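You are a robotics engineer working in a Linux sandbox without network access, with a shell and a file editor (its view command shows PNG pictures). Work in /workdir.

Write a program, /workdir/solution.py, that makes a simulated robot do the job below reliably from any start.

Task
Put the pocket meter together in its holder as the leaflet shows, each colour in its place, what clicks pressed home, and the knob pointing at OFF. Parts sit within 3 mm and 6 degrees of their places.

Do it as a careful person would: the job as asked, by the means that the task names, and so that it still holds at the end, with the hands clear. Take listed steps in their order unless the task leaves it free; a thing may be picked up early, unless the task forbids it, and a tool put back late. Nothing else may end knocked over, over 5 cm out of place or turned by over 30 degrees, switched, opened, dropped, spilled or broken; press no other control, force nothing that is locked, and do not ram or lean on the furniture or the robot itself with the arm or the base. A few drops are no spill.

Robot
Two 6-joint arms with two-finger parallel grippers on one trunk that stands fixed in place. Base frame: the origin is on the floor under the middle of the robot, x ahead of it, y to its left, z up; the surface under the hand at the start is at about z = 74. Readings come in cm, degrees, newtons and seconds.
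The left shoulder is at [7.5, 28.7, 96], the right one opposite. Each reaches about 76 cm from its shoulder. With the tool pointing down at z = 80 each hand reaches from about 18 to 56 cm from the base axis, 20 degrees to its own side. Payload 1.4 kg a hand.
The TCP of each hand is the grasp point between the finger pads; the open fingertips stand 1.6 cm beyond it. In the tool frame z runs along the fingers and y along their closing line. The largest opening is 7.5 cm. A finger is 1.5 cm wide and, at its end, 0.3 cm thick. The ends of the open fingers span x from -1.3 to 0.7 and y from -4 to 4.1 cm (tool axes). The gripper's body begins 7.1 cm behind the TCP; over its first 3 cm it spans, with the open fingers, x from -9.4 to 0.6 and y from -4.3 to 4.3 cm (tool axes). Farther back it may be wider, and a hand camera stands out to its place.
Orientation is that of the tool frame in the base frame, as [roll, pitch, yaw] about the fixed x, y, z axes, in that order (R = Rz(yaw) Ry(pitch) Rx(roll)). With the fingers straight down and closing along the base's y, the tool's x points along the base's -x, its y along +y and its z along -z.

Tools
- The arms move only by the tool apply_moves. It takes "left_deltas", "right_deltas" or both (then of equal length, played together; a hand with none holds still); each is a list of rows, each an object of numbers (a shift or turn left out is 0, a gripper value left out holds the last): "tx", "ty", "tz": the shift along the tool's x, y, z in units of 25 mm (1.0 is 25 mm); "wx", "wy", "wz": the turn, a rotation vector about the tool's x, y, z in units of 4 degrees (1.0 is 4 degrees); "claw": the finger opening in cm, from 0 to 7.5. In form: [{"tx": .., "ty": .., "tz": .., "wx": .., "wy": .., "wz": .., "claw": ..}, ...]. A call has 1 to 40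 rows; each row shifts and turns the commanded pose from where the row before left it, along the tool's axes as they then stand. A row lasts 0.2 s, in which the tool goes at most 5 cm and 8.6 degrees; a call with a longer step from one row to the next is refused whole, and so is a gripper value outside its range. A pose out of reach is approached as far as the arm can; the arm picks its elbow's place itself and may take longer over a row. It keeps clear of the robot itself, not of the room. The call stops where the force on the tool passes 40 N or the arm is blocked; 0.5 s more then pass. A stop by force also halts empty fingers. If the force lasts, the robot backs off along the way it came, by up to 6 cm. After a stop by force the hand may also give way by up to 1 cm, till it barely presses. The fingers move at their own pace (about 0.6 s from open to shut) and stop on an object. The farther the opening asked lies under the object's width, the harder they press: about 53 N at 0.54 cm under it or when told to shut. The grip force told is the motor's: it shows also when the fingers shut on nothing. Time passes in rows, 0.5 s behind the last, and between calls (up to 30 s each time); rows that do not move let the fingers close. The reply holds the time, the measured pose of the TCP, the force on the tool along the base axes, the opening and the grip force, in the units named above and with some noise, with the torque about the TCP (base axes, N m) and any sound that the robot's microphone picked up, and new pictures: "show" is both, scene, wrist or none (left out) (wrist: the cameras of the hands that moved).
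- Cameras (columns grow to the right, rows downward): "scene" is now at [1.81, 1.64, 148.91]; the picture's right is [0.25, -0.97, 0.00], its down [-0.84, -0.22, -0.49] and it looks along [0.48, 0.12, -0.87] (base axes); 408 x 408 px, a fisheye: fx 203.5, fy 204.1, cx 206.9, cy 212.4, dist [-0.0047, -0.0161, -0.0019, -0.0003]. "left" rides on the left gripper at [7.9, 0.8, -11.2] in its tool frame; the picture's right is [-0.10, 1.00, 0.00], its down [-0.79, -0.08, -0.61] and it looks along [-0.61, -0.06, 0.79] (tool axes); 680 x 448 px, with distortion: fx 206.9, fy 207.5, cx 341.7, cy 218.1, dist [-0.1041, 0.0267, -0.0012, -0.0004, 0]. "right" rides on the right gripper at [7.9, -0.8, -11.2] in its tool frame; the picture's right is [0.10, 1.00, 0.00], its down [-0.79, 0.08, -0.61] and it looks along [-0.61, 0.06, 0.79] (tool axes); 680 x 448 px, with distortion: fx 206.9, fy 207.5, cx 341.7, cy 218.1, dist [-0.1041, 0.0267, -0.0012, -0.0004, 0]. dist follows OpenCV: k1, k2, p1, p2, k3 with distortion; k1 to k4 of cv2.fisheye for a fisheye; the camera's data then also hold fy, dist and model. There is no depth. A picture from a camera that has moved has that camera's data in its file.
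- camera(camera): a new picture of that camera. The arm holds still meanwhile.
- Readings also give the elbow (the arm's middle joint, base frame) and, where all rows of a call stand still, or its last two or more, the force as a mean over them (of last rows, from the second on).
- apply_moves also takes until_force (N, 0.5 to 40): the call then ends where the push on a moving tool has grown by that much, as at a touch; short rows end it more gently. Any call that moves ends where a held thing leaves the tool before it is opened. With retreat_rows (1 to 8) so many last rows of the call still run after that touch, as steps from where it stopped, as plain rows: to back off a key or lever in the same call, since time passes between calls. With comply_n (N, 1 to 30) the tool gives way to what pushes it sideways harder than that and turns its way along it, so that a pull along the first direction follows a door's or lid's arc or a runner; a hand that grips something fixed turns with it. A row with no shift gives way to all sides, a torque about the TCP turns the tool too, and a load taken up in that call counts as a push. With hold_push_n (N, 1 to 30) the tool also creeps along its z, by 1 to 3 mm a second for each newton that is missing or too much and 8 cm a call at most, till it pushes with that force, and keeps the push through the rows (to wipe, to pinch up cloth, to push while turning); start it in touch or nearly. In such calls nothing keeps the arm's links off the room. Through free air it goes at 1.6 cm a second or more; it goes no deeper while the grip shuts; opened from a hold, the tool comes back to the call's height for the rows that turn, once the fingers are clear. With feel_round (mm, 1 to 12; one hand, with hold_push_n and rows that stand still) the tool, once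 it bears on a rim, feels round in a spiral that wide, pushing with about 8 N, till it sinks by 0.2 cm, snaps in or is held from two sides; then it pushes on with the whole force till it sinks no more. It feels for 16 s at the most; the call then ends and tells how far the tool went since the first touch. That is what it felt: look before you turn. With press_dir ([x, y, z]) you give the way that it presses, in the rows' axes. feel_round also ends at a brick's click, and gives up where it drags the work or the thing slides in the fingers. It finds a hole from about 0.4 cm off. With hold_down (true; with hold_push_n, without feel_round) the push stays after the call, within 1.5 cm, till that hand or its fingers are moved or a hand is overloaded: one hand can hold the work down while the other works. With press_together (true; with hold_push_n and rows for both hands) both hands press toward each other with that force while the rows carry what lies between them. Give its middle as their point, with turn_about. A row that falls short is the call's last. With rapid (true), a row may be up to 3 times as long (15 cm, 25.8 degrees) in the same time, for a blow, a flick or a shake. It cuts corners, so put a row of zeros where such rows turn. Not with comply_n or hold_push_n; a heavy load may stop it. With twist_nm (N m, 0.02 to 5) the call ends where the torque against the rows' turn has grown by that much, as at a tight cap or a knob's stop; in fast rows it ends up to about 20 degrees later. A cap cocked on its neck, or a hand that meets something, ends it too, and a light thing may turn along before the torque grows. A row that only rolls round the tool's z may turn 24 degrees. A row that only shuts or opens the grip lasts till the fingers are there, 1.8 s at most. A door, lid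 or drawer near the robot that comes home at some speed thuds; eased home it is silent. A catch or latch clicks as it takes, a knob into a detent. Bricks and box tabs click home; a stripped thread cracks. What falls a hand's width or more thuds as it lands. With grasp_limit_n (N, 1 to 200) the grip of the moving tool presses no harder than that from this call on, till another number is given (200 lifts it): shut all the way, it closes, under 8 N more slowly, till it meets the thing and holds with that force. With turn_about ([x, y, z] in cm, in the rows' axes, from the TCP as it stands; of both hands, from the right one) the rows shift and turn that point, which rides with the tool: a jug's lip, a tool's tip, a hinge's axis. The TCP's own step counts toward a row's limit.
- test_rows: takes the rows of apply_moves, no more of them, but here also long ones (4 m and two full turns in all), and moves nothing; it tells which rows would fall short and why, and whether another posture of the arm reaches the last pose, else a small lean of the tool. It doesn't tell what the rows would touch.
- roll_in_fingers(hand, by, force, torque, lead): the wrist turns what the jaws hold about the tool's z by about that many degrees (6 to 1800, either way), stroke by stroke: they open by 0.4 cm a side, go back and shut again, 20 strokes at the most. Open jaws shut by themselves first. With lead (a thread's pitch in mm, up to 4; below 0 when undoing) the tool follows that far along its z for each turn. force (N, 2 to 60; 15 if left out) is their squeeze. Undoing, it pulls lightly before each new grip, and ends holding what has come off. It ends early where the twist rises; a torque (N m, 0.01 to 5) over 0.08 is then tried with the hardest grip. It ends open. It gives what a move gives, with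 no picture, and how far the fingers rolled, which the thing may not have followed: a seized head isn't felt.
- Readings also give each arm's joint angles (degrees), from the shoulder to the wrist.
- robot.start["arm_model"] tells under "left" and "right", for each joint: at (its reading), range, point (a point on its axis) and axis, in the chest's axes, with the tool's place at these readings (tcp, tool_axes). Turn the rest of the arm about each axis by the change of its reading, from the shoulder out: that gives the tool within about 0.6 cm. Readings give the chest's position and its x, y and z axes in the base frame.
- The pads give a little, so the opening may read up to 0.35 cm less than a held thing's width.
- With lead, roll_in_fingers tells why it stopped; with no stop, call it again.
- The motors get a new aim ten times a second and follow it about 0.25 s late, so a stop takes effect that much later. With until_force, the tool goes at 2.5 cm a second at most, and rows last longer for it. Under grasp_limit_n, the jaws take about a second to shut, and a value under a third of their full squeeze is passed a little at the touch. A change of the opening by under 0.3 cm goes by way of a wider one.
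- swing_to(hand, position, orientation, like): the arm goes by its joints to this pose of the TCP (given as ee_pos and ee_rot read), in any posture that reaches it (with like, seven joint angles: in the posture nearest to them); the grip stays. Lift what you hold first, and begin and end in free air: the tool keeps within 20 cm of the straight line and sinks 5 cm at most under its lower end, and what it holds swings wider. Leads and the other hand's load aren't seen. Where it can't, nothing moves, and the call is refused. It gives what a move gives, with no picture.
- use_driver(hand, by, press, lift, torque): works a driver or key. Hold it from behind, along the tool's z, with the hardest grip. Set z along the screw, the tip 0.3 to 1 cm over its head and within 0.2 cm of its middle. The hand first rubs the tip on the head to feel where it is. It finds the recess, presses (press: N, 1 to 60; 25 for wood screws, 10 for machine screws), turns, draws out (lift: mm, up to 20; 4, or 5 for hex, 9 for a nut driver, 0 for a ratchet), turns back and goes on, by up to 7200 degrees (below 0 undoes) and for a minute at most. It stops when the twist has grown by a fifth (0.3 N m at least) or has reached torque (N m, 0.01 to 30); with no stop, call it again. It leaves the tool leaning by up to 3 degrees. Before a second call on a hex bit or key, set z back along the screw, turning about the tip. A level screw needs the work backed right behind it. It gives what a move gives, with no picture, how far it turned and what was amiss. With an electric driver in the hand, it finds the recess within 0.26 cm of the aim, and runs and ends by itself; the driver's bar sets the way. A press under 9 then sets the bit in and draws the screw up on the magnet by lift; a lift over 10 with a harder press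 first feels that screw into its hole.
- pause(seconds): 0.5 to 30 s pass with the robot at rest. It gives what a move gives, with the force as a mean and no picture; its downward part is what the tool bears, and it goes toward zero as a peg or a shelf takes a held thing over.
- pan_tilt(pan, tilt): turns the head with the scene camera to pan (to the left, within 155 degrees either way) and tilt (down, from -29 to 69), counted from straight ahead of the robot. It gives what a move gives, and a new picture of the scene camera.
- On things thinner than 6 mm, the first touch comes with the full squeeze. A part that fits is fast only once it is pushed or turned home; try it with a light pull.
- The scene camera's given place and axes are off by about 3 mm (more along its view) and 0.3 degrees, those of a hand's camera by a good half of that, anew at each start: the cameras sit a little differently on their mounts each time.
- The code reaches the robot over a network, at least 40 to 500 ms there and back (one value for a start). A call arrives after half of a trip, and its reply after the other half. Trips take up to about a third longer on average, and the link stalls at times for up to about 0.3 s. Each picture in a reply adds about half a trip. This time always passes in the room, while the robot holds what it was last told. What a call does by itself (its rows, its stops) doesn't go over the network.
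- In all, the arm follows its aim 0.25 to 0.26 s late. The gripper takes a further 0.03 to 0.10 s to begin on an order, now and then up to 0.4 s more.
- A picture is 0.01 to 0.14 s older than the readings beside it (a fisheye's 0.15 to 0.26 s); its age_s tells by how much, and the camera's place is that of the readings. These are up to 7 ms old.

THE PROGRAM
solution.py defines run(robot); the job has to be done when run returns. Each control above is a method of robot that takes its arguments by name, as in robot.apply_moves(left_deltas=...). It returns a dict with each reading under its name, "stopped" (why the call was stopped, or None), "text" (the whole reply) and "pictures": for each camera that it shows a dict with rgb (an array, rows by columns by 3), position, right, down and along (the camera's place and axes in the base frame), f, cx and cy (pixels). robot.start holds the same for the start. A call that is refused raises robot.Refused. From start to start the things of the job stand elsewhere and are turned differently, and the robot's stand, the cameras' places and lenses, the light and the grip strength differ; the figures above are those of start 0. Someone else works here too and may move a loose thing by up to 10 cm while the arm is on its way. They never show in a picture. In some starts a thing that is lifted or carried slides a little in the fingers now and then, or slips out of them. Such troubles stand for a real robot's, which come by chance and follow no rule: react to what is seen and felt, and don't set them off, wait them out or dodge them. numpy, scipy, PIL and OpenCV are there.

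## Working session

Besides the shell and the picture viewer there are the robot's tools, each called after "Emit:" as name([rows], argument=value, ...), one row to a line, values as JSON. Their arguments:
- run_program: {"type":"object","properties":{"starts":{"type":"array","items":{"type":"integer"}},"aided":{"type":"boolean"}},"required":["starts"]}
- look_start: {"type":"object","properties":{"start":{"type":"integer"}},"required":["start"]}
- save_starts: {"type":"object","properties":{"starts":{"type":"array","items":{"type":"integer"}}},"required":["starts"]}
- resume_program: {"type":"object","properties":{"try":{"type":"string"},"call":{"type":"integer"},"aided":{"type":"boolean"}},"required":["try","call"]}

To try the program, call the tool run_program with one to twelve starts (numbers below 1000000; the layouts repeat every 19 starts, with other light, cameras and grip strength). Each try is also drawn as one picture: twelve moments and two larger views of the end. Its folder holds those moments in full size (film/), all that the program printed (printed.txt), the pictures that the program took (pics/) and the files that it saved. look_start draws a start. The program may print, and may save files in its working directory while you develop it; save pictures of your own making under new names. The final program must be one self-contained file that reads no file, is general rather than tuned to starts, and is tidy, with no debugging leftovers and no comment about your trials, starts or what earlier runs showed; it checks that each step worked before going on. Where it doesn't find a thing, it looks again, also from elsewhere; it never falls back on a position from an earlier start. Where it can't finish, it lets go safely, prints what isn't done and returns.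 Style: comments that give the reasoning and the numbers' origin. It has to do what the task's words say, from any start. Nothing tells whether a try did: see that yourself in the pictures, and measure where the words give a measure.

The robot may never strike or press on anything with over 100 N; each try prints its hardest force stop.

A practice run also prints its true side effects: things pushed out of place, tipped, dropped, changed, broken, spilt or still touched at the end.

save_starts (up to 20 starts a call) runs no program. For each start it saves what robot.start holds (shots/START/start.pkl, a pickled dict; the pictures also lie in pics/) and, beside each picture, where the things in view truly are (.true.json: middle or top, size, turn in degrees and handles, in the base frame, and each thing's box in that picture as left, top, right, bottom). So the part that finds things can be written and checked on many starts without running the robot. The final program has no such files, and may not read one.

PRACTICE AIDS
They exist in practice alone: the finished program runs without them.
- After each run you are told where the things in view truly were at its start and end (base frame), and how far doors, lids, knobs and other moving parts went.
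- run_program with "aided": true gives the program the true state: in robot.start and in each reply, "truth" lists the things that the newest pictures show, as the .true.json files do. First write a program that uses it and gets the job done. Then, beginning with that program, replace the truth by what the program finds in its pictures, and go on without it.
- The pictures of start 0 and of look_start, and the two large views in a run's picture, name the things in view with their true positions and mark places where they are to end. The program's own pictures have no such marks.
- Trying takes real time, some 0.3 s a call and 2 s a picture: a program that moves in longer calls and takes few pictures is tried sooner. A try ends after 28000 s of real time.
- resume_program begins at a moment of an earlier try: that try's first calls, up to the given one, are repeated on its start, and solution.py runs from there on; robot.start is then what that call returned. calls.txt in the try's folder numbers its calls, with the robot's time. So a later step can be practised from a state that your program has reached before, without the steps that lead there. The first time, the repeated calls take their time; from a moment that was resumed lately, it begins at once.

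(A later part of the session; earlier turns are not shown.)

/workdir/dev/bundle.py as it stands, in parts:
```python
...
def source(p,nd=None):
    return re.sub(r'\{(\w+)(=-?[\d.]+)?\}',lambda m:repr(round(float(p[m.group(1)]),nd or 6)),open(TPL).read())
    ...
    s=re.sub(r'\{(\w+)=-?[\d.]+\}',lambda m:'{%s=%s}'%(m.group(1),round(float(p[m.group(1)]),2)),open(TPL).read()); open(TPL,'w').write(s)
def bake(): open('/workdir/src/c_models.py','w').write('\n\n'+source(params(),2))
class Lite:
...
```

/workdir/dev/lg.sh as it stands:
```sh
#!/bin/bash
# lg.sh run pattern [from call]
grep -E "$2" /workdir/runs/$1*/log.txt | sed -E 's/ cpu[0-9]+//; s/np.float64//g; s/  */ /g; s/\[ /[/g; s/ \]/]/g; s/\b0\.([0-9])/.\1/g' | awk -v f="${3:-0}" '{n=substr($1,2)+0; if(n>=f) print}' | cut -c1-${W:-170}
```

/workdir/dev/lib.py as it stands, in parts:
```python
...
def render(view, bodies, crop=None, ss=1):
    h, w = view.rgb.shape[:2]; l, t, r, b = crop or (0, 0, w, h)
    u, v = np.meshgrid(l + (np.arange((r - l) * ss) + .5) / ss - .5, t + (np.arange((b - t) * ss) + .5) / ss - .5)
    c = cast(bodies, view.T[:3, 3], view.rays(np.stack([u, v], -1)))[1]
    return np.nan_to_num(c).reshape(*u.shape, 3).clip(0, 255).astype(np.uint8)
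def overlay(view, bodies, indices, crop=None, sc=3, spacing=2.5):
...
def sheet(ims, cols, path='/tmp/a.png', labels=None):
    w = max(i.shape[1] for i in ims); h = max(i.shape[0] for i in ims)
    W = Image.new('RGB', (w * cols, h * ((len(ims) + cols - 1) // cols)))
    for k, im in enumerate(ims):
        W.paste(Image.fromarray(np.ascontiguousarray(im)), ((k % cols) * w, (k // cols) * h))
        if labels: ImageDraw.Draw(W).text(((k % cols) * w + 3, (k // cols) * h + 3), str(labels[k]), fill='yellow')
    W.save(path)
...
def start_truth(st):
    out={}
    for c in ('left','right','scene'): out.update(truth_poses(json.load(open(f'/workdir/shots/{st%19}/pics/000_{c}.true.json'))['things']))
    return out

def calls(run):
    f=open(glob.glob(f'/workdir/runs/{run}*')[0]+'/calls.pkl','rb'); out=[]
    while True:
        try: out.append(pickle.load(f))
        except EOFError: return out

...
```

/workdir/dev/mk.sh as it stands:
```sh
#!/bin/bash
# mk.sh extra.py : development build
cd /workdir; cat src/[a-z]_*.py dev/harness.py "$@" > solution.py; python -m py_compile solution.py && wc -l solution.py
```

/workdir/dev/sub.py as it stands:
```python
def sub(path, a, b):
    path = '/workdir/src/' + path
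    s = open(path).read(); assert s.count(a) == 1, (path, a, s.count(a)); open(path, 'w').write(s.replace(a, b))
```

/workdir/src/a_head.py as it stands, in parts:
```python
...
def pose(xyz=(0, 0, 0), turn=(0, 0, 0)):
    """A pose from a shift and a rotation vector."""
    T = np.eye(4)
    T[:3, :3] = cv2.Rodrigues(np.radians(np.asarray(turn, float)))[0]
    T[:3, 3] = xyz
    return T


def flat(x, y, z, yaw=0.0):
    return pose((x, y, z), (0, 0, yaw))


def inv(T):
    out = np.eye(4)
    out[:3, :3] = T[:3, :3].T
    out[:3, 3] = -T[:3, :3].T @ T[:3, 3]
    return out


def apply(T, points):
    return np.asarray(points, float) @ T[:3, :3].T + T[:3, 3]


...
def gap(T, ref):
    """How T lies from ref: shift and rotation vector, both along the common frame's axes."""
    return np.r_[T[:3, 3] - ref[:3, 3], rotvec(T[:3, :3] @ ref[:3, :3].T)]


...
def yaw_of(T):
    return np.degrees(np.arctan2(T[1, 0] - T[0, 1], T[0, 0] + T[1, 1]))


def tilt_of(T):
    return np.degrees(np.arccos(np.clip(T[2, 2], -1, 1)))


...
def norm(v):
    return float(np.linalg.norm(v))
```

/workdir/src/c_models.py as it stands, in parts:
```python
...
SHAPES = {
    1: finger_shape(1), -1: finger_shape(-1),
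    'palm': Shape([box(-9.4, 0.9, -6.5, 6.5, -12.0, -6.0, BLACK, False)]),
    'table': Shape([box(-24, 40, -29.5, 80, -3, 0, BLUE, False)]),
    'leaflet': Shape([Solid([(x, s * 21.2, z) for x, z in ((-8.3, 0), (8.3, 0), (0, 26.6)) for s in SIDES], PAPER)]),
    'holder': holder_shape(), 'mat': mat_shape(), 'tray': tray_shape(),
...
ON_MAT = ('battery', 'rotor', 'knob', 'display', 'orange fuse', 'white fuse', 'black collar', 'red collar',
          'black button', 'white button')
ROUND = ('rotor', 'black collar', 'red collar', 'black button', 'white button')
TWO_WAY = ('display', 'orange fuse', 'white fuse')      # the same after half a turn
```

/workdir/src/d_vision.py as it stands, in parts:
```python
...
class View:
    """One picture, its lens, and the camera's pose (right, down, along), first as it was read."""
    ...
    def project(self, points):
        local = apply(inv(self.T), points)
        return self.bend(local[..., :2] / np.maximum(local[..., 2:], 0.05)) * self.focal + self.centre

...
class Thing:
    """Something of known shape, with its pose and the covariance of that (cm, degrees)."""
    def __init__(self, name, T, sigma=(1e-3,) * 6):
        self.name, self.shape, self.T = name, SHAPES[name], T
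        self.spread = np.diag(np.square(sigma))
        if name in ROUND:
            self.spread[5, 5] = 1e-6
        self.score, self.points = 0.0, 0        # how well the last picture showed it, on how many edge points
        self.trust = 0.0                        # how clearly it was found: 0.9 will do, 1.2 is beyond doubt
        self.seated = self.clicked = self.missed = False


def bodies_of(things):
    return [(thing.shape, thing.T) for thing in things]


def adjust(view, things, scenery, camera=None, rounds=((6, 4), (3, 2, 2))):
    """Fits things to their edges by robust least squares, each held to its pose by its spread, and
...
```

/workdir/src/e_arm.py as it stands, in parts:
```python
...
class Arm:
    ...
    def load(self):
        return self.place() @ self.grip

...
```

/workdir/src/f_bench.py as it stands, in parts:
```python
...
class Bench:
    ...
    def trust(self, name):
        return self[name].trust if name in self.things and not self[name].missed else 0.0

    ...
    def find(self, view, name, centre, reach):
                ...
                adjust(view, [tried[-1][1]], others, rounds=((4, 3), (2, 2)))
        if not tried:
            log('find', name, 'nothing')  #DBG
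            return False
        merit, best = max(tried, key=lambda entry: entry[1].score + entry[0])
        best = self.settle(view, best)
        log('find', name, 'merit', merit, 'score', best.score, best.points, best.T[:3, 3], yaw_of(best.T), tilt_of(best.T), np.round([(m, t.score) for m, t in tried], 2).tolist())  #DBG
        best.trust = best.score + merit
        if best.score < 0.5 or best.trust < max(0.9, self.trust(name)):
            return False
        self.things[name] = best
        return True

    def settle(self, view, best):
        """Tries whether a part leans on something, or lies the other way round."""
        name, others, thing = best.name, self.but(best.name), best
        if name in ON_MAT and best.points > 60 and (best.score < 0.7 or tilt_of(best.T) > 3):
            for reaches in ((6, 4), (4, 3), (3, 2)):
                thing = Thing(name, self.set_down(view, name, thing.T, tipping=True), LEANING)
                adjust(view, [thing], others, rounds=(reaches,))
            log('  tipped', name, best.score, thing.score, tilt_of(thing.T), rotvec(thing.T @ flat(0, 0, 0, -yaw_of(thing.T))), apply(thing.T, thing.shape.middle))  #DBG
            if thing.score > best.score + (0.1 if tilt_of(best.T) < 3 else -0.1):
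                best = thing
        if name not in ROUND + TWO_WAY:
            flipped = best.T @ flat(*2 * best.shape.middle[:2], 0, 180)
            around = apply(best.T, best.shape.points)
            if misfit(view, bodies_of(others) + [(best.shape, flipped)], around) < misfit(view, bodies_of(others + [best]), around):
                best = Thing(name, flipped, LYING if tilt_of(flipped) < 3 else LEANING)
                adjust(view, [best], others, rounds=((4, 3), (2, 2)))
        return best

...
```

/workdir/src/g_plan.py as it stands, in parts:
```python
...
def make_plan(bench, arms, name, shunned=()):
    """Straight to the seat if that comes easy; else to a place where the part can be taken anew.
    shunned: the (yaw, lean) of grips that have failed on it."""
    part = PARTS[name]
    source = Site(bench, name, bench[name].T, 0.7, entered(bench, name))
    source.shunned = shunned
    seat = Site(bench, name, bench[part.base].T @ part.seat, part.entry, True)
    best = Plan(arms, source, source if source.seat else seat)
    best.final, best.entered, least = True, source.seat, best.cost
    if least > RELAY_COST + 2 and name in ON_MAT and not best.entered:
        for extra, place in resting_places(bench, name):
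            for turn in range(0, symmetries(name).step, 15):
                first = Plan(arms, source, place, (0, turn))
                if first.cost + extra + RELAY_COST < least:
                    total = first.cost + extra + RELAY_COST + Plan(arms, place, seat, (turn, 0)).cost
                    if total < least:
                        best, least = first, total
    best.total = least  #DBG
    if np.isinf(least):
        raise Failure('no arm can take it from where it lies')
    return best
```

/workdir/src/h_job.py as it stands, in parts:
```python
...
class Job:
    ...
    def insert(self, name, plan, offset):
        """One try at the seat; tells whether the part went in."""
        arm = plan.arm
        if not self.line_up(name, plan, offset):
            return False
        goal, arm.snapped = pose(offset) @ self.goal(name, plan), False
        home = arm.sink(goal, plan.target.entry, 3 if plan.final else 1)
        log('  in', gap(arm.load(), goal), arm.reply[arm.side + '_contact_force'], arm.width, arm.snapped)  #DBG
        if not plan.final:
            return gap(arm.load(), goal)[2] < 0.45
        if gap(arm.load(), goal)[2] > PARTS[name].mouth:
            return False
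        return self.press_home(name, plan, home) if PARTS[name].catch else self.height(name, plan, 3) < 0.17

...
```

```bash
cd /workdir && cat dev/lib.py | head -80; ls shots | tr '\n' ' '; python - <<'E'
import json,glob
for st in (11,2):
  for c in ('left','right','scene'):
    for x in json.load(open(f'/workdir/shots/{st}/pics/000_{c}.true.json'))['things']:
        if 'display' in x['name'] or x['name']=='knob': print(st,c,x)
E
```

```text
import glob, pickle, json, sys
import os
for f in sorted(glob.glob(os.environ.get('SRC','/workdir/src')+'/[a-z]_*.py')): exec(compile(open(f).read(), f, 'exec'))
np.set_printoptions(suppress=True, linewidth=200, precision=3)
from PIL import Image, ImageDraw
def loadpic(path):
    p = json.load(open(path[:-4] + '.json')); p['rgb'] = np.array(Image.open(path).convert('RGB')); return p
def render(view, bodies, crop=None, ss=1):
    h, w = view.rgb.shape[:2]; l, t, r, b = crop or (0, 0, w, h)
    u, v = np.meshgrid(l + (np.arange((r - l) * ss) + .5) / ss - .5, t + (np.arange((b - t) * ss) + .5) / ss - .5)
    c = cast(bodies, view.T[:3, 3], view.rays(np.stack([u, v], -1)))[1]
    return np.nan_to_num(c).reshape(*u.shape, 3).clip(0, 255).astype(np.uint8)
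def overlay(view, bodies, indices, crop=None, sc=3, spacing=2.5):
    h, w = view.rgb.shape[:2]; l, t, r, b = crop or (0, 0, w, h)
    im = cv2.warpAffine(view.rgb.astype(np.uint8), np.array([[sc, 0, (.5 - l) * sc - .5], [0, sc, (.5 - t) * sc - .5]]), ((r - l) * sc, (b - t) * sc), flags=cv2.INTER_CUBIC)
    for i in indices:
        tr = Trace(view, bodies, i); tr.measure(bodies[i][1], 2); m = tr.misses(bodies[i][1])
        for p, wt, mm in zip(tr.pixels, tr.weight, m):
            q = ((p - [l, t] + .5) * sc - .5) * 16
            cv2.circle(im, (int(q[0]), int(q[1])), 14, (0, 255, 0) if wt > .3 and abs(mm) < .6 else (255, 255, 0) if wt > .3 else (255, 0, 0), -1, cv2.LINE_AA, 4)
    return im[::-1, ::-1] if not view.fisheye else im
def sheet(ims, cols, path='/tmp/a.png', labels=None):
    w = max(i.shape[1] for i in ims); h = max(i.shape[0] for i in ims)
    W = Image.new('RGB', (w * cols, h * ((len(ims) + cols - 1) // cols)))
    for k, im in enumerate(ims):
        W.paste(Image.fromarray(np.ascontiguousarray(im)), ((k % cols) * w, (k // cols) * h))
        if labels: ImageDraw.Draw(W).text(((k % cols) * w + 3, (k // cols) * h + 3), str(labels[k]), fill='yellow')
    W.save(path)
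def ortho(view, T, xr, yr, z, ppc=60, grid=True):
    """top view of plane z in frame T: X up, Y left"""
    xs = np.arange(xr[1], xr[0], -1 / ppc); ys = np.arange(yr[1], yr[0], -1 / ppc)
    Y, X = np.meshgrid(ys, xs)
    px = view.project(apply(T, np.stack([X, Y, np.full_like(X, z)], -1)))
    im = cv2.remap(view.rgb, px.astype(np.float32), None, cv2.INTER_CUBIC).clip(0, 255).astype(np.uint8)
    if grid:
        for x in range(int(np.ceil(xr[0])), int(xr[1]) + 1):
            for y in range(int(np.ceil(yr[0])), int(yr[1]) + 1):
                cv2.drawMarker(im, (int(round((yr[1] - y) * ppc)), int(round((xr[1] - x) * ppc))), (0, 255, 255) if x and y else (255, 0, 0), cv2.MARKER_CROSS, 7)
    return im
def tool(r,side):
    T=np.eye(4); T[:3,:3]=Rotation.from_euler('xyz',r[side+'_ee_rot'],degrees=True).as_matrix(); T[:3,3]=r[side+'_ee_pos']; return T
def handbodies(T,w): return [(SHAPES[s],T@flat(0,s*w/2,0)) for s in SIDES]+[(SHAPES['palm'],T)]
def mount_of(r,side):
    v=View(r['pictures'][side]); v.T=inv(tool(r,side))@v.T
    b=handbodies(np.eye(4),r[side+'_gripper_width'])+[(SHAPES['table'],pose((-20,-15,12),(180,0,0)))]
    fit_view(v,b,[0,1],(.2,.2,.2,.2,.2,.2),rounds=((6,4),(3,2,2)),spacing=2)
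    return v.T
NAMES={'meter board':'board','display block':'display','switch rotor':'rotor','block battery':'battery','meter front shell':'front shell','range knob':'knob','black socket collar':'black collar','red socket collar':'red collar','parts board':'mat','meter back shell':'holder'}
def truth_poses(things):
    out={}
    for t in things:
        n=NAMES.get(t['name'],t['name'])
        if n in SHAPES: out[n]=flat(*t['centre'][:2],74 if n in('mat','holder') else t['foot_top_z'][0],t['yaw']+90)
    return out
def start_truth(st):
    out={}
    for c in ('left','right','scene'): out.update(truth_poses(json.load(open(f'/workdir/shots/{st%19}/pics/000_{c}.true.json'))['things']))
    return out

def calls(run):
    f=open(glob.glob(f'/workdir/runs/{run}*')[0]+'/calls.pkl','rb'); out=[]
    while True:
        try: out.append(pickle.load(f))
        except EOFError: return out

def log(*a): print(*[round(x,2) if isinstance(x,float) else x for x in a])
def pictures(run):
    """call number -> (camera, picture) of a run"""
    d=glob.glob(f'/workdir/runs/{run}*')[0]; fs=[f for f in sorted(glob.glob(d+'/pics/*.png')) if '/000_' not in f]; out={}; k=0
    for n,name,kw,r in calls(run)[1:]:
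        for c in (r.get('pictures') or {}):
            assert fs[k].endswith(c+'.png'); out[n]=(c,loadpic(fs[k])); k+=1
    return out
0 1 10 11 12 13 14 15 16 17 18 2 3 4 5 6 7 8 9 11 left {'name': 'display block', 'centre': [50.9, -25.8, 76.0], 'size': [4.4, 2.4, 1.4], 'yaw': 103.0, 'tilt': 14, 'foot_top_z': [74.8, 77.3], 'box': [193, 251, 215, 263]}
11 right {'name': 'display block', 'centre': [50.9, -25.8, 76.0], 'size': [4.4, 2.4, 1.4], 'yaw': 103.0, 'tilt': 14, 'foot_top_z': [74.8, 77.3], 'box': [307, 196, 332, 213]}
11 scene {'name': 'display block', 'centre': [50.9, -25.8, 76.0], 'size': [4.4, 2.4, 1.4], 'yaw': 103.0, 'tilt': 14, 'foot_top_z': [74.8, 77.3]}
2 left {'name': 'display block', 'centre': [41.6, -15.8, 76.1], 'size': [4.4, 2.4, 1.4], 'yaw': 21.0, 'tilt': 15, 'foot_top_z': [74.8, 77.3], 'box': [189, 193, 215, 213]}
2 right {'name': 'display block', 'centre': [41.6, -15.8, 76.1], 'size': [4.4, 2.4, 1.4], 'yaw': 21.0, 'tilt': 15, 'foot_top_z': [74.8, 77.3], 'box': [343, 159, 363, 186]}
2 scene {'name': 'display block', 'centre': [41.6, -15.8, 76.1], 'size': [4.4, 2.4, 1.4], 'yaw': 21.0, 'tilt': 15, 'foot_top_z': [74.8, 77.3], 'box': [248, 262, 258, 274]}
```

```bash
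cd /workdir && export OMP_NUM_THREADS=1 OPENBLAS_NUM_THREADS=1; cat > dev/t_tilt.py <<'E'
exec(open('/workdir/dev/lib.py').read())
L=pickle.load(open('/tmp/looks_028_start163.pkl','rb'))
ims=[];labels=[]
for n in (16,18,20,22):
    d=L[n]; v=View(dict(d['pic'],rgb=d['rgb'])); v.T=d['T']
    th={k:Thing(k,T) for k,(T,s) in d['things'].items() if k!='display'}
    # offset of bench frame from truth
    tr=start_truth(163); off=th['holder'].T@inv(tr['holder'])
    R=pose(turn=(14,-1.9,0))@flat(0,0,0,13)
    T=off@pose((50.9,-25.8,76.0))@R@pose(-SHAPES['display'].middle)
    t=Thing('display',T,LEANING); adjust(v,[t],list(th.values()),rounds=((4,3),(3,2),(2,2)))
    print(n,t.score,apply(T,t.shape.middle),apply(t.T,t.shape.middle),tilt_of(t.T),yaw_of(t.T))
    c=v.project(apply(t.T,t.shape.middle)).astype(int); crop=(c[0]-50,c[1]-40,c[0]+50,c[1]+40)
    b=bodies_of([t]+list(th.values()))
    ims+= [overlay(v,b,[],crop,4),overlay(v,b,[0],crop,4),cv2.resize(render(v,b,crop,2),None,fx=2,fy=2)[::-1,::-1]]
sheet(ims,3)
E
python dev/t_tilt.py
```

```text
16 0.5795776125567634 [ 51.554 -25.205  76.   ] [ 51.238 -25.314  75.971] 16.06137478606456 13.411984537619254
18 0.5295046791057963 [ 51.554 -25.205  76.   ] [ 51.694 -25.212  75.995] 15.917716808917588 14.182217992126636
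20 0.480370212437974 [ 51.554 -25.205  76.   ] [ 51.254 -24.885  75.983] 14.112968244167728 13.001402766126645
22 0.0 [ 51.554 -25.205  76.   ] [ 51.554 -25.205  76.   ] 14.128353592216856 13.224032868434982
```

View /tmp/a.png

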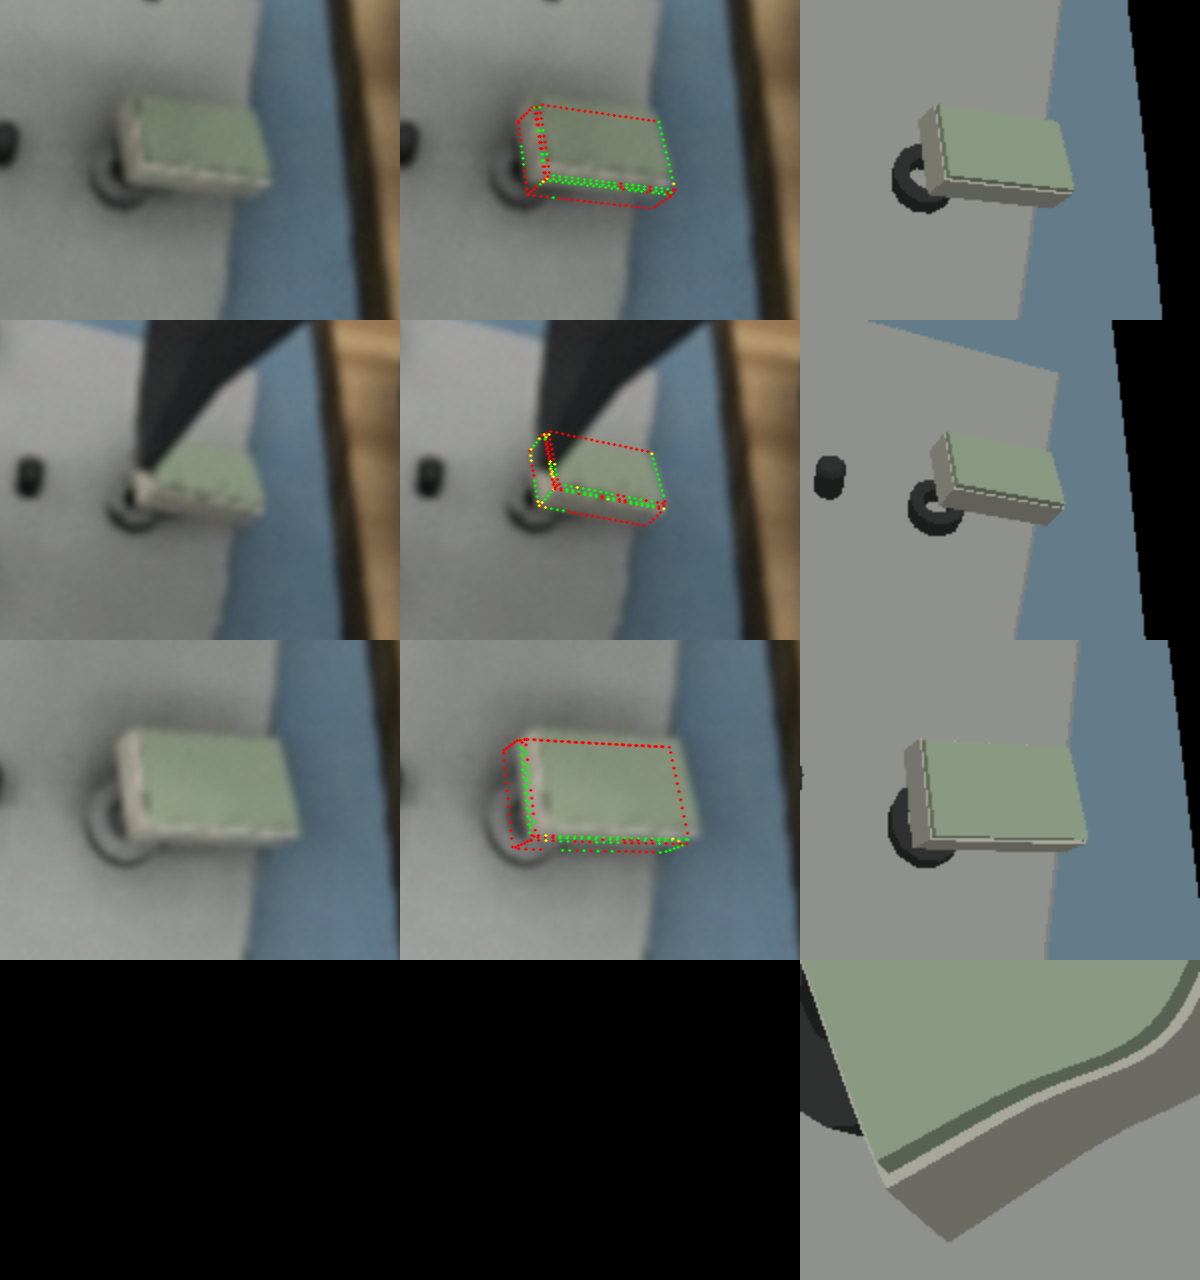

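```bash
cd /workdir && for d in runs/02[4-8]_*; do echo -n "$(basename $d): "; grep 'find display' $d/log.txt | sed -E 's/.*merit ([0-9.]+) score ([0-9.]+) ([0-9]+).*/\1+\2(\3)/' | head -4 | tr '\n' ' '; echo; done; grep -h ' find ' runs/02[4-8]_*/log.txt | grep merit | sed -E 's/.*find (.*) merit ([0-9.]+) score ([0-9.]+) .*/\1,\2,\3/' | awk -F, '$2+$3<1.0' | sort | uniq -c | head -30
```

```text
024_start137: 0.35+0.72(146) 0.31+0.67(94) 0.24+0.48(177) 
024_start138: 0.29+0.56(162) 0.39+0.58(142) 0.3+0.63(177) 
024_start146: 0.36+0.69(158) 0.35+0.68(102) 0.36+0.59(170) 
025_start152: 0.41+0.83(154) 
025_start153: 0.36+0.78(152) 0.22+0.53(92) 0.33+0.66(174) 
025_start165: 0.38+0.72(158) 0.24+0.57(101) 0.3+0.65(173) 
026_start154: 0.29+0.71(171) 0.21+0.75(142) 0.31+0.46(209) 
026_start155: 0.41+0.71(154) 0.24+0.71(76) 0.39+0.64(174) 
026_start158: 0.3+0.85(144) 
026_start172: 0.34+0.69(150) 0.11+0.38(133) 0.3+0.5(173) 
027_start159: 0.38+0.67(155) 0.38+0.8(104) 
027_start161: 0.41+0.65(165) 0.39+0.71(122) 0.26+0.55(183) 
027_start174: 0.46+0.71(155) 
027_start177: 0.33+0.84(145) 
028_start162: 0.45+0.76(181) 
028_start163: 0.29+0.6(184) 0.31+0.45(151) 0.38+0.48(187) 0.27+0.48(188) 
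028_start164: 0.39+0.83(149) 
028_start166: 0.23+0.63(200) 0.31+0.72(178) 0.35+0.7(210) 
      1 black button,0.2,0.33
      1 black button,0.21,0.47
      1 black button,0.23,0.44
      1 black button,0.24,0.37
      1 black button,0.25,0.49
      1 black button,0.29,0.41
      1 black button,0.33,0.33
      1 black button,0.36,0.38
      1 black button,0.37,0.44
      1 black button,0.38,0.39
      1 black collar,0.49,0.15
      1 display,0.11,0.38
      1 display,0.21,0.75
      1 display,0.22,0.53
      1 display,0.23,0.63
      1 display,0.24,0.48
      1 display,0.24,0.57
      1 display,0.24,0.71
      1 display,0.26,0.55
      1 display,0.27,0.48
      1 display,0.29,0.48
      1 display,0.29,0.56
      1 display,0.29,0.6
      1 display,0.3,0.5
      1 display,0.3,0.63
      1 display,0.3,0.65
      1 display,0.31,0.45
      1 display,0.31,0.46
      1 display,0.31,0.67
      1 display,0.33,0.66
```

```bash
cd /workdir && grep ' find ' runs/0[12][0-9]_*/log.txt | grep merit | sed -E 's/runs\/([0-9]+_start[0-9]+).*find (.*) merit ([0-9.]+) score ([0-9.]+) [0-9]+ (\[[^]]*\]).*/\2,\3,\4,\1,\5/' | awk -F, '$2+$3<0.95 && $3>=0.46' | sort | tr -s ' ' | head -50
```

```text
battery,0.36,0.48,018_start33,[43.36 -6. 74.79]
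battery,0.37,0.48,018_start33,[43.39 -6.1 74.8 ]
black button,0.21,0.47,025_start153,[ 38.47 -17.64 75.56]
black button,0.25,0.49,026_start158,[33.8 0.59 75.87]
display,0.21,0.57,015_start21,[ 41.72 -16. 75.51]
display,0.21,0.64,017_start20,[ 45.65 -17.98 74.8 ]
display,0.22,0.53,025_start153,[ 45.22 -17.72 74.8 ]
display,0.23,0.63,018_start33,[36.09 -8.55 74.8 ]
display,0.23,0.63,028_start166,[36.35 -8.59 74.8 ]
display,0.24,0.48,024_start137,[ 42.63 -11.27 74.8 ]
display,0.24,0.5,015_start21,[ 41.18 -15.96 75.58]
display,0.24,0.57,017_start24,[ 57.48 -12.27 74.8 ]
display,0.24,0.57,025_start165,[58.65 -8.26 74.8 ]
display,0.24,0.58,015_start24,[ 57.89 -12.22 74.8 ]
display,0.24,0.59,015_start21,[ 41.59 -15.83 75.56]
display,0.24,0.69,015_start21,[ 40.05 -16.42 76.07]
display,0.25,0.49,017_start24,[ 57.91 -12.18 74.8 ]
display,0.25,0.61,015_start21,[ 41.79 -15.62 75.33]
display,0.26,0.51,017_start33,[36.08 -8.41 74.8 ]
display,0.26,0.55,027_start161,[50.66 -4.43 74.8 ]
display,0.26,0.57,023_start128,[35.77 -8.75 74.8 ]
display,0.26,0.59,020_start128,[35.76 -8.81 74.8 ]
display,0.27,0.48,028_start163,[ 51.03 -25.26 75.57]
display,0.27,0.58,017_start33,[36.07 -8.62 74.8 ]
display,0.28,0.56,019_start23,[ 42.69 -11.33 74.8 ]
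display,0.28,0.58,018_start23,[ 42.53 -11.37 74.8 ]
display,0.29,0.48,028_start163,[ 50.97 -25.03 75.56]
display,0.29,0.54,018_start33,[36.09 -8.5 74.8 ]
display,0.29,0.56,017_start20,[ 45.51 -17.59 74.8 ]
display,0.29,0.56,024_start138,[ 58.1 -12.24 74.8 ]
display,0.29,0.6,028_start163,[ 51.14 -25.11 75.39]
display,0.29,0.61,015_start21,[ 41.64 -15.99 75.54]
display,0.29,0.63,017_start33,[36.08 -8.5 74.8 ]
display,0.29,0.63,019_start23,[ 42.84 -11.54 74.8 ]
display,0.3,0.5,026_start172,[ 45.51 -17.72 74.8 ]
display,0.3,0.59,020_start131,[ 58.11 -13.71 74.8 ]
display,0.3,0.62,015_start33,[36.06 -8.51 74.8 ]
display,0.3,0.63,024_start138,[ 58.51 -12.21 74.8 ]
display,0.3,0.64,015_start24,[ 57.86 -12.23 74.8 ]
display,0.3,0.64,018_start27,[51.27 -9.56 74.8 ]
display,0.31,0.46,026_start154,[ 41.5 -15.92 75.56]
display,0.34,0.56,015_start21,[ 41.7 -16.15 75.58]
display,0.38,0.48,028_start163,[ 51.36 -24.9 75.56]
display,0.38,0.53,017_start24,[ 57.96 -12.37 74.8 ]
display,0.38,0.56,014_start19,[55.06 -2.23 74.8 ]
orange fuse,0.18,0.6,026_start155,[37.17 12.1 77.21]
white fuse,0.15,0.56,018_start23,[36.01 21.68 75.79]
white fuse,0.16,0.47,018_start23,[35.26 14.79 77.37]
```

```bash
cd /workdir && export OMP_NUM_THREADS=1 OPENBLAS_NUM_THREADS=1; ls /tmp/looks_*; cat > dev/t_disp.py <<'E'
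exec(open('/workdir/dev/lib.py').read())
ims=[];labels=[]
for f in sorted(glob.glob('/tmp/looks_*.pkl'))[-9:]:
    L=pickle.load(open(f,'rb')); c=[]
    for n,d in L.items():
        if 'display' in d['things'] and not d['things']['display'][1]:
            T=d['things']['display'][0]; v=View(dict(d['pic'],rgb=d['rgb'])); v.T=d['T']; p=v.project(apply(T,(0,0,.7)))
            if abs(p[0]-340)>70 and 60<p[0]<620 and 60<p[1]<390: c.append((norm(T[:3,3]-v.T[:3,3]),n))
    if not c: continue
    n=min(c)[1]; d=L[n]; v=View(dict(d['pic'],rgb=d['rgb'])); v.T=d['T']
    th={k:Thing(k,T) for k,(T,s) in d['things'].items()}; t=th.pop('display')
    c=v.project(apply(t.T,t.shape.middle)).astype(int); crop=(c[0]-50,c[1]-36,c[0]+50,c[1]+36); b=bodies_of([t]+list(th.values()))
    ims+= [overlay(v,b,[],crop,3),cv2.resize(render(v,b,crop,3),None,fx=1,fy=1)[::-1,::-1]]; labels+=[f[11:-4]+' '+str(n),'']
sheet(ims,4,labels=labels)
E
python dev/t_disp.py
```

```text
/tmp/looks_015_start20.pkl
/tmp/looks_015_start21.pkl
/tmp/looks_015_start25.pkl
/tmp/looks_015_start26.pkl
/tmp/looks_017_start20.pkl
/tmp/looks_017_start24.pkl
/tmp/looks_017_start33.pkl
/tmp/looks_018_start23.pkl
/tmp/looks_018_start27.pkl
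/tmp/looks_019.pkl
/tmp/looks_020_start122.pkl
/tmp/looks_020_start131.pkl
/tmp/looks_025_start165.pkl
/tmp/looks_026_start154.pkl
/tmp/looks_026_start158.pkl
/tmp/looks_028_start163.pkl
/tmp/looks_028_start166.pkl
```

View /tmp/a.png

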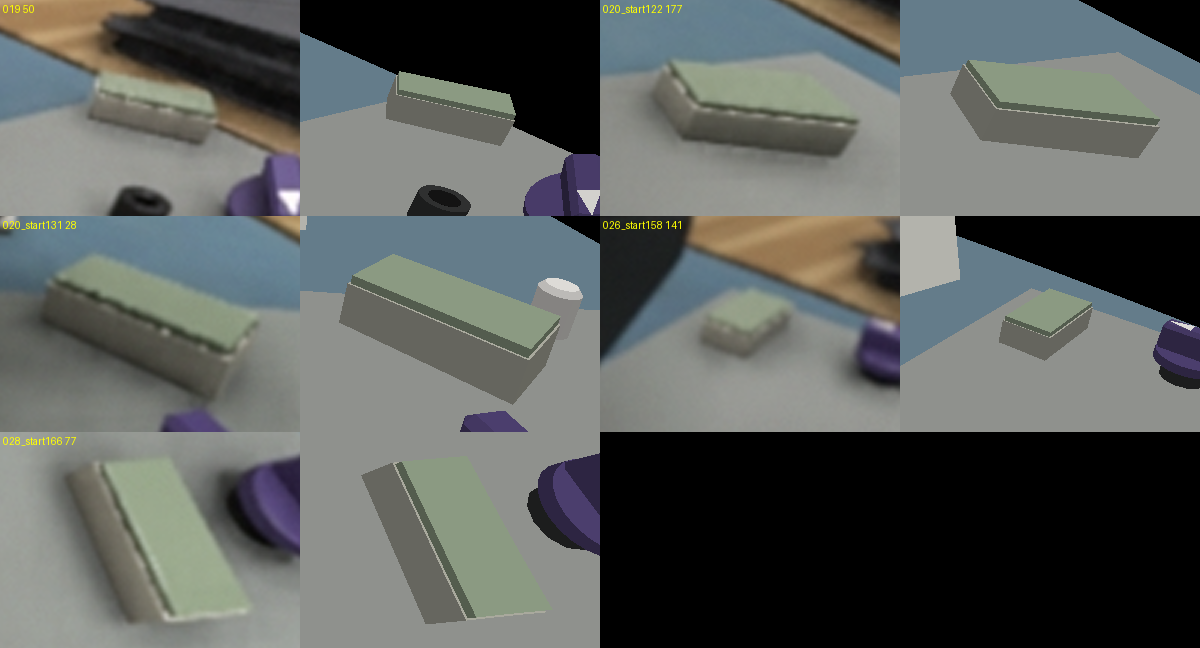

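```bash
cd /workdir && export OMP_NUM_THREADS=1 OPENBLAS_NUM_THREADS=1; cp -r src old/src028b; python - <<'E'
exec(open('dev/sub.py').read())
sub('c_models.py',"TWO_WAY = ('display', 'orange fuse', 'white fuse')      # the same after half a turn","FUSES = ('orange fuse', 'white fuse')\nTWO_WAY = ('display',) + FUSES      # the same after half a turn")
sub('f_bench.py',"if name in ON_MAT and best.points > 60 and","if name in ON_MAT and name not in FUSES and best.points > 60 and")
sub('f_bench.py',"max(0.9, self.trust(name))","max(0.8, self.trust(name))")
sub('d_vision.py',"0.9 will do","0.8 will do")
sub('g_plan.py',"""    best.final, best.entered, least = True, source.seat, best.cost
""","""    # The tilt of a part that leans is known too roughly for a seat, so it is better laid flat first.
    best.final, best.entered, least = True, source.seat, best.cost + 30 * (tilt_of(source.T) > 5)
""")
sub('h_job.py',"return gap(arm.load(), goal)[2] < 0.45","return gap(arm.load(), goal)[2] < 0.35 + 0.15 * arm.held.shape.radius")
E
timeout 570 python dev/t_mc.py 14 14 14 0 5 11 2
```

```text
14 85 orange :r20.5/8/1.0>
14 52 orange :l12.6/8/1.0
14 81 orange :l20.3/8/1.0>
0 24 
5 31 knob:l16.4/41/1.0
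11 27 
2 17 white f:l12.5/8/1.0
```

```bash
cd /workdir && bash dev/mk.sh dev/main.py
```

```text
1872 solution.py
```

Emit:
run_program(starts=[185,182,173,183])

```text
start 185: the program ran to its end; ended at 747 s after 339 calls; force stops 0; side effects: none; picture: runs/029_start185/film.png
truly, at the start (base frame, cm): meter board middle [38.0, 20.9, 77.1], turned -75.0 degrees; display block middle [36.1, -8.8, 75.5], turned -2.0 degrees; switch rotor middle [35.9, -0.6, 75.5], turned -91.0 degrees; block battery middle [43.2, -6.2, 75.6], turned -152.0 degrees; white fuse middle [25.7, -6.6, 75.9], turned -87.0 degrees; orange fuse middle [25.6, -2.6, 75.9], turned -87.0 degrees; white button middle [25.5, -15.2, 75.5], turned -87.0 degrees; black button middle [43.7, -16.1, 75.5], turned 151.0 degrees; meter front shell middle [35.8, 29.3, 75.7], turned -75.0 degrees; range knob middle [36.3, -13.6, 76.0], turned -87.0 degrees; black socket collar middle [30.6, -2.4, 75.3], turned -52.0 degrees; red socket collar middle [30.8, -16.8, 75.3], turned 130.0 degrees; parts board middle [34.0, -8.2, 75.0], turned -87.0 degrees; parts board middle [36.9, 25.3, 74.9], turned -75.0 degrees; meter back shell middle [43.5, 8.0, 75.8], turned -90.0 degrees; folded grey t-shirt middle [41.9, -38.7, 76.9], turned -89.0 degrees
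truly, at the end (base frame, cm): meter board middle [43.5, 8.1, 77.9], turned -90.0 degrees; display block middle [47.6, 8.1, 77.5], turned 90.0 degrees; white button middle [50.1, 9.4, 78.3], turned -42.0 degrees; black button middle [50.1, 6.8, 78.3], turned -179.0 degrees; meter front shell middle [43.5, 8.0, 77.7], turned -90.0 degrees; range knob middle [44.1, 8.0, 79.0], turned -90.0 degrees; black socket collar middle [36.9, 9.3, 79.1], turned -43.0 degrees; red socket collar middle [36.9, 6.7, 79.1], turned 162.0 degrees; remote control middle [29.5, -60.5, 74.8], turned -88.0 degrees; folded grey t-shirt middle [41.9, -38.7, 76.9], turned -89.0 degrees; folded grey t-shirt middle [42.6, -38.4, 74.9], turned -91.0 degrees; mended tuner middle [45.4, -60.0, 74.9], turned -2.0 degrees; parts board middle [36.9, 25.3, 74.9], turned -75.0 degrees; battery pack middle [55.7, -63.0, 74.8], turned -94.0 degrees
The meter is together, with the knob at OFF.

start 182: the program ran to its end; ended at 804 s after 332 calls; force stops 0; side effects: none; picture: runs/029_start182/film.png
truly, at the start (base frame, cm): meter board middle [50.1, 8.2, 77.1], turned -97.0 degrees; display block middle [50.9, -25.8, 76.0], turned 103.0 degrees; switch rotor middle [51.1, -13.4, 75.5], turned -97.0 degrees; block battery middle [57.3, -14.3, 75.6], turned -97.0 degrees; white fuse middle [40.6, -15.0, 75.9], turned -97.0 degrees; orange fuse middle [41.2, -11.1, 75.9], turned -97.0 degrees; white button middle [41.4, -23.8, 75.5], turned -150.0 degrees; black button middle [49.9, -19.9, 75.5], turned 103.0 degrees; meter front shell middle [51.1, 16.9, 75.7], turned -97.0 degrees; range knob middle [45.6, -17.4, 75.9], turned 120.0 degrees; black socket collar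 middle [38.5, -24.7, 75.3], turned 79.0 degrees; red socket collar middle [40.6, -20.1, 75.3], turned -163.0 degrees; parts board middle [48.5, -18.1, 75.0], turned -97.0 degrees; meter back shell middle [48.5, -2.0, 75.8], turned -90.0 degrees; parts board middle [50.6, 12.7, 74.9], turned -97.0 degrees; folded grey t-shirt middle [46.9, -48.7, 76.9], turned -89.0 degrees
truly, at the end (base frame, cm): meter board middle [48.5, -2.0, 77.9], turned -90.0 degrees; display block middle [52.7, -1.9, 77.5], turned 90.0 degrees; switch rotor middle [49.1, -1.9, 77.5], turned -81.0 degrees; white button middle [55.1, -0.6, 78.3], turned -134.0 degrees; black button middle [55.1, -3.2, 78.3], turned 118.0 degrees; meter front shell middle [48.5, -1.9, 77.7], turned -90.0 degrees; range knob middle [49.1, -1.9, 79.0], turned -90.0 degrees; black socket collar middle [41.9, -0.6, 79.1], turned 108.0 degrees; red socket collar middle [41.9, -3.2, 79.1], turned -166.0 degrees; folded grey t-shirt middle [46.9, -48.7, 76.9], turned -89.0 degrees; folded grey t-shirt middle [47.6, -48.4, 74.9], turned -91.0 degrees; remote control middle [34.5, -70.5, 74.8], turned -88.0 degrees; mended tuner middle [50.4, -70.0, 74.9], turned -2.0 degrees; green plug middle [60.7, 54.5, 74.6], turned 90.0 degrees
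The meter is together, with the knob at OFF.

start 173: the program ran to its end; ended at 27 s after 11 calls; force stops 0; side effects: none; picture: runs/029_start173/film.png
truly, at the start (base frame, cm): meter board middle [31.8, 20.7, 77.1], turned -87.0 degrees; display block middle [41.6, -15.8, 76.1], turned 21.0 degrees; switch rotor middle [41.3, -3.0, 75.5], turned 38.0 degrees; block battery middle [46.0, -5.1, 75.6], turned -91.0 degrees; white fuse middle [29.5, -7.5, 75.9], turned -91.0 degrees; orange fuse middle [29.6, -3.5, 75.9], turned -91.0 degrees; white button middle [32.8, -18.2, 75.5], turned 70.0 degrees; black button middle [33.4, -6.3, 75.5], turned 87.0 degrees; meter front shell middle [31.4, 29.4, 75.7], turned -87.0 degrees; range knob middle [39.2, -9.1, 75.9], turned -126.0 degrees; black socket collar middle [32.8, -13.5, 75.3], turned 59.0 degrees; red socket collar middle [34.1, -10.0, 75.3], turned -91.0 degrees; parts board middle [37.6, -9.7, 75.0], turned -91.0 degrees; meter back shell middle [38.5, 8.0, 75.8], turned -90.0 degrees; parts board middle [31.6, 25.2, 74.9], turned -87.0 degrees; folded grey t-shirt middle [36.9, -38.7, 76.9], turned -89.0 degrees
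truly, at the end (base frame, cm): meter board middle [31.8, 20.7, 77.1], turned -87.0 degrees; display block middle [41.6, -15.8, 76.1], turned 21.0 degrees; switch rotor middle [41.3, -3.0, 75.5], turned 38.0 degrees; block battery middle [46.0, -5.1, 75.6], turned -91.0 degrees; white fuse middle [29.5, -7.5, 75.9], turned -91.0 degrees; orange fuse middle [29.6, -3.5, 75.9], turned -91.0 degrees; white button middle [32.8, -18.2, 75.5], turned 70.0 degrees; black button middle [33.4, -6.3, 75.5], turned 87.0 degrees; meter front shell middle [31.4, 29.4, 75.7], turned -87.0 degrees; range knob middle [39.2, -9.1, 75.9], turned -126.0 degrees; black socket collar middle [32.8, -13.5, 75.3], turned 59.0 degrees; red socket collar middle [34.1, -10.0, 75.3], turned -91.0 degrees; folded grey t-shirt middle [36.9, -38.7, 76.9], turned -89.0 degrees; remote control middle [24.5, -60.5, 74.8], turned -88.0 degrees; folded grey t-shirt middle [37.6, -38.4, 74.9], turned -91.0 degrees; mended tuner middle [40.4, -60.0, 74.9], turned -2.0 degrees
Stopped at looking round: a pose was out of reach.
Not in place: battery, board, white fuse, orange fuse, white button, black button, rotor, display, front shell, knob, black collar, red collar.

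start 183: the program ran to its end; ended at 697 s after 317 calls; force stops 0; side effects: none; picture: runs/029_start183/film.png
truly, at the start (base frame, cm): meter board middle [36.8, 20.3, 77.1], turned -102.0 degrees; display block middle [47.9, -8.0, 75.5], turned 99.0 degrees; switch rotor middle [39.6, -2.5, 75.5], turned -83.0 degrees; block battery middle [45.8, -0.8, 75.6], turned 89.0 degrees; white fuse middle [29.8, -6.6, 75.9], turned -83.0 degrees; orange fuse middle [29.3, -2.7, 75.9], turned -83.0 degrees; white button middle [32.9, -16.2, 75.5], turned -150.0 degrees; black button middle [34.7, -8.5, 75.5], turned -177.0 degrees; meter front shell middle [38.7, 28.8, 75.7], turned -102.0 degrees; range knob middle [38.9, -7.7, 75.9], turned 35.0 degrees; black socket collar middle [38.7, -13.2, 75.3], turned -37.0 degrees; red socket collar middle [42.9, -12.0, 75.3], turned 61.0 degrees; parts board middle [38.2, -7.7, 75.0], turned -83.0 degrees; meter back shell middle [38.5, 8.0, 75.8], turned -90.0 degrees; parts board middle [37.8, 24.7, 74.9], turned -102.0 degrees; folded grey t-shirt middle [36.9, -38.7, 76.9], turned -89.0 degrees
truly, at the end (base frame, cm): meter board middle [38.5, 8.0, 77.9], turned -90.0 degrees; display block middle [42.7, 8.0, 77.5], turned 90.0 degrees; white button middle [45.1, 9.3, 78.3], turned -136.0 degrees; black button middle [45.1, 6.7, 78.3], turned -164.0 degrees; meter front shell middle [38.5, 8.0, 77.7], turned -90.0 degrees; range knob middle [39.1, 8.0, 79.0], turned -90.0 degrees; black socket collar middle [31.9, 9.3, 79.1], turned 10.0 degrees; folded grey t-shirt middle [36.9, -38.7, 76.9], turned -89.0 degrees; remote control middle [24.5, -60.5, 74.8], turned -88.0 degrees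; folded grey t-shirt middle [37.6, -38.4, 74.9], turned -91.0 degrees; mended tuner middle [40.3, -60.0, 74.9], turned -2.0 degrees; parts board middle [37.8, 24.7, 74.9], turned -102.0 degrees; battery pack middle [50.7, -63.0, 74.8], turned -94.0 degrees
The meter is together, with the knob at OFF.
```

```bash
cd /workdir; python dev/odd.py 029; W=200 dev/lg.sh 029_start173 '.' | tail -22; python - <<'E'
exec(open('/workdir/dev/lib.py').read())
for n,name,kw,r in calls('029_start173')[7:]:
    print(n,name,r['left_joint angles'],r['right_joint angles'],r['text'][:600] if 'reach' in r['text'] else '')
E
```

```text
== 173
== 182
   battery@20 r30 find24:display merit .22 score .17 115 [52.18 -24.56 75.56] find33:orange fuse merit .52 score .72 99 [41.73 -10.9 75.77] in(4.3) p7(2.7) h4.7 p12(0.8) p17(-4.8)*
   rotor@154 r16 in(-1.6) h-0.0 find176:display merit .34 score .62 194 [51.04 -25.64 75.56]
   display@176 r24 
   display@194 r24 find203:front shell nothing in(-1.3) h-0.3 find220:front shell merit .61 score .26 387 [51.59 16.9 74.8] find222:front shell merit .69 score .24 374 [51.54 17.05 74.81] find224:front shell merit .63 score .24 369 [51.61 17.19 74.81] find226:front shell merit .69 score .96 173 [51.54 17.14 74.82]
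== 183
   white button@124 r24 find128:white button nothing in(-2.9)*
== 185
   battery@16 r16 SLID29:.22>.61[.02 0. .32 .32 -1.38 .52] in(3.2) p7(0.8) h3.2 p12(-4.1)*
   white fuse@65 r8> in(-0.2) find87:front shell nothing
   display@230 l16 in(-1.3) h-0.2 find253:front shell merit .72 score .95 406 [35.69 29.66 74.85]
[0 0s] mount left [7.88 .76 -10.92] .87
[0 0s] mount right [7.92 -.57 -11.45] .85
[3 5s] furniture holder .72 .86 [38.95 8.31 74.] -.12
[3 5s] furniture mat .79 .79 [38.06 -9.5 74.] -1.58
[3 5s] furniture tray .6 .6 [32.09 25.69 74.] 2.62
[3 5s] furniture leaflet .41 .77 [63.47 10.95 74.] 2.49
[4 10s] follow left 15 step [69.41 -2.3 9.88 -18.34 2.15 11.] miss [.12 .41 -.51 .06 .01 -.02] sag [0. -.27 -.25 .15 0. 0.] drag [0. 0. 0. 0. 0. 0.]
[5 10s] look left doubt 29.71 score .79 off [.41 .72 .1 1.44 1.2 -1.53] {}
[6 14s] follow left 6 step [-13.93 -9.91 20.42 -12.33 -1.73 -5.15] miss [-.3 .18 .11 .07 -.05 -.05] sag [.02 -.19 -.35 .16 0. -0.] drag [.01 .05 .06 -.01 0. 0.]
[7 14s] look left doubt 5.06 score .72 off [.06 -.15 -.04 -.22 -.04 -.27] {'tray': (.49, 220)}
[7 14s] find board merit .36 score .52 512 [32.27 21.03 75.82] 2.45 .28 [[.36, .52], [.34, .2], [.28, .16], [.27, .12]]
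[7 14s] find front shell merit .8 score .7 373 [31.9 29.76 74.82] 2.5 .37 [[.8, .7], [.72, .34], [.53, .22], [.48, .11], [.47, .2]]
[8 22s] EXTRA {'left hand out of reach, approached as far as the arm can': "row 3 (row 3: the arm would meet the robot's body; short by 1.1 cm and .0 degrees)"}
[9 24s] follow left 5 step [0. -2.18 -10.14 12.32 0. 0.] miss [.17 -1.8 1.2 .18 .04 .11] sag [-.04 -.15 -.33 .18 -.01 -.01] drag [.05 .03 .07 -.02 .01 .01]
[11 27s] follow left 4 step [0. -.02 11.12 -9.45 -.95 -.89] miss [.01 -.23 .4 .23 .01 .29] sag [-.04 -.31 -.17 .21 -.01 -.01] drag [.05 .12 -.02 .01 .01 .01]Traceback (most recent call last):
  File "<stdin>", line 3, in <module>
KeyError: 'left_joint angles'
```

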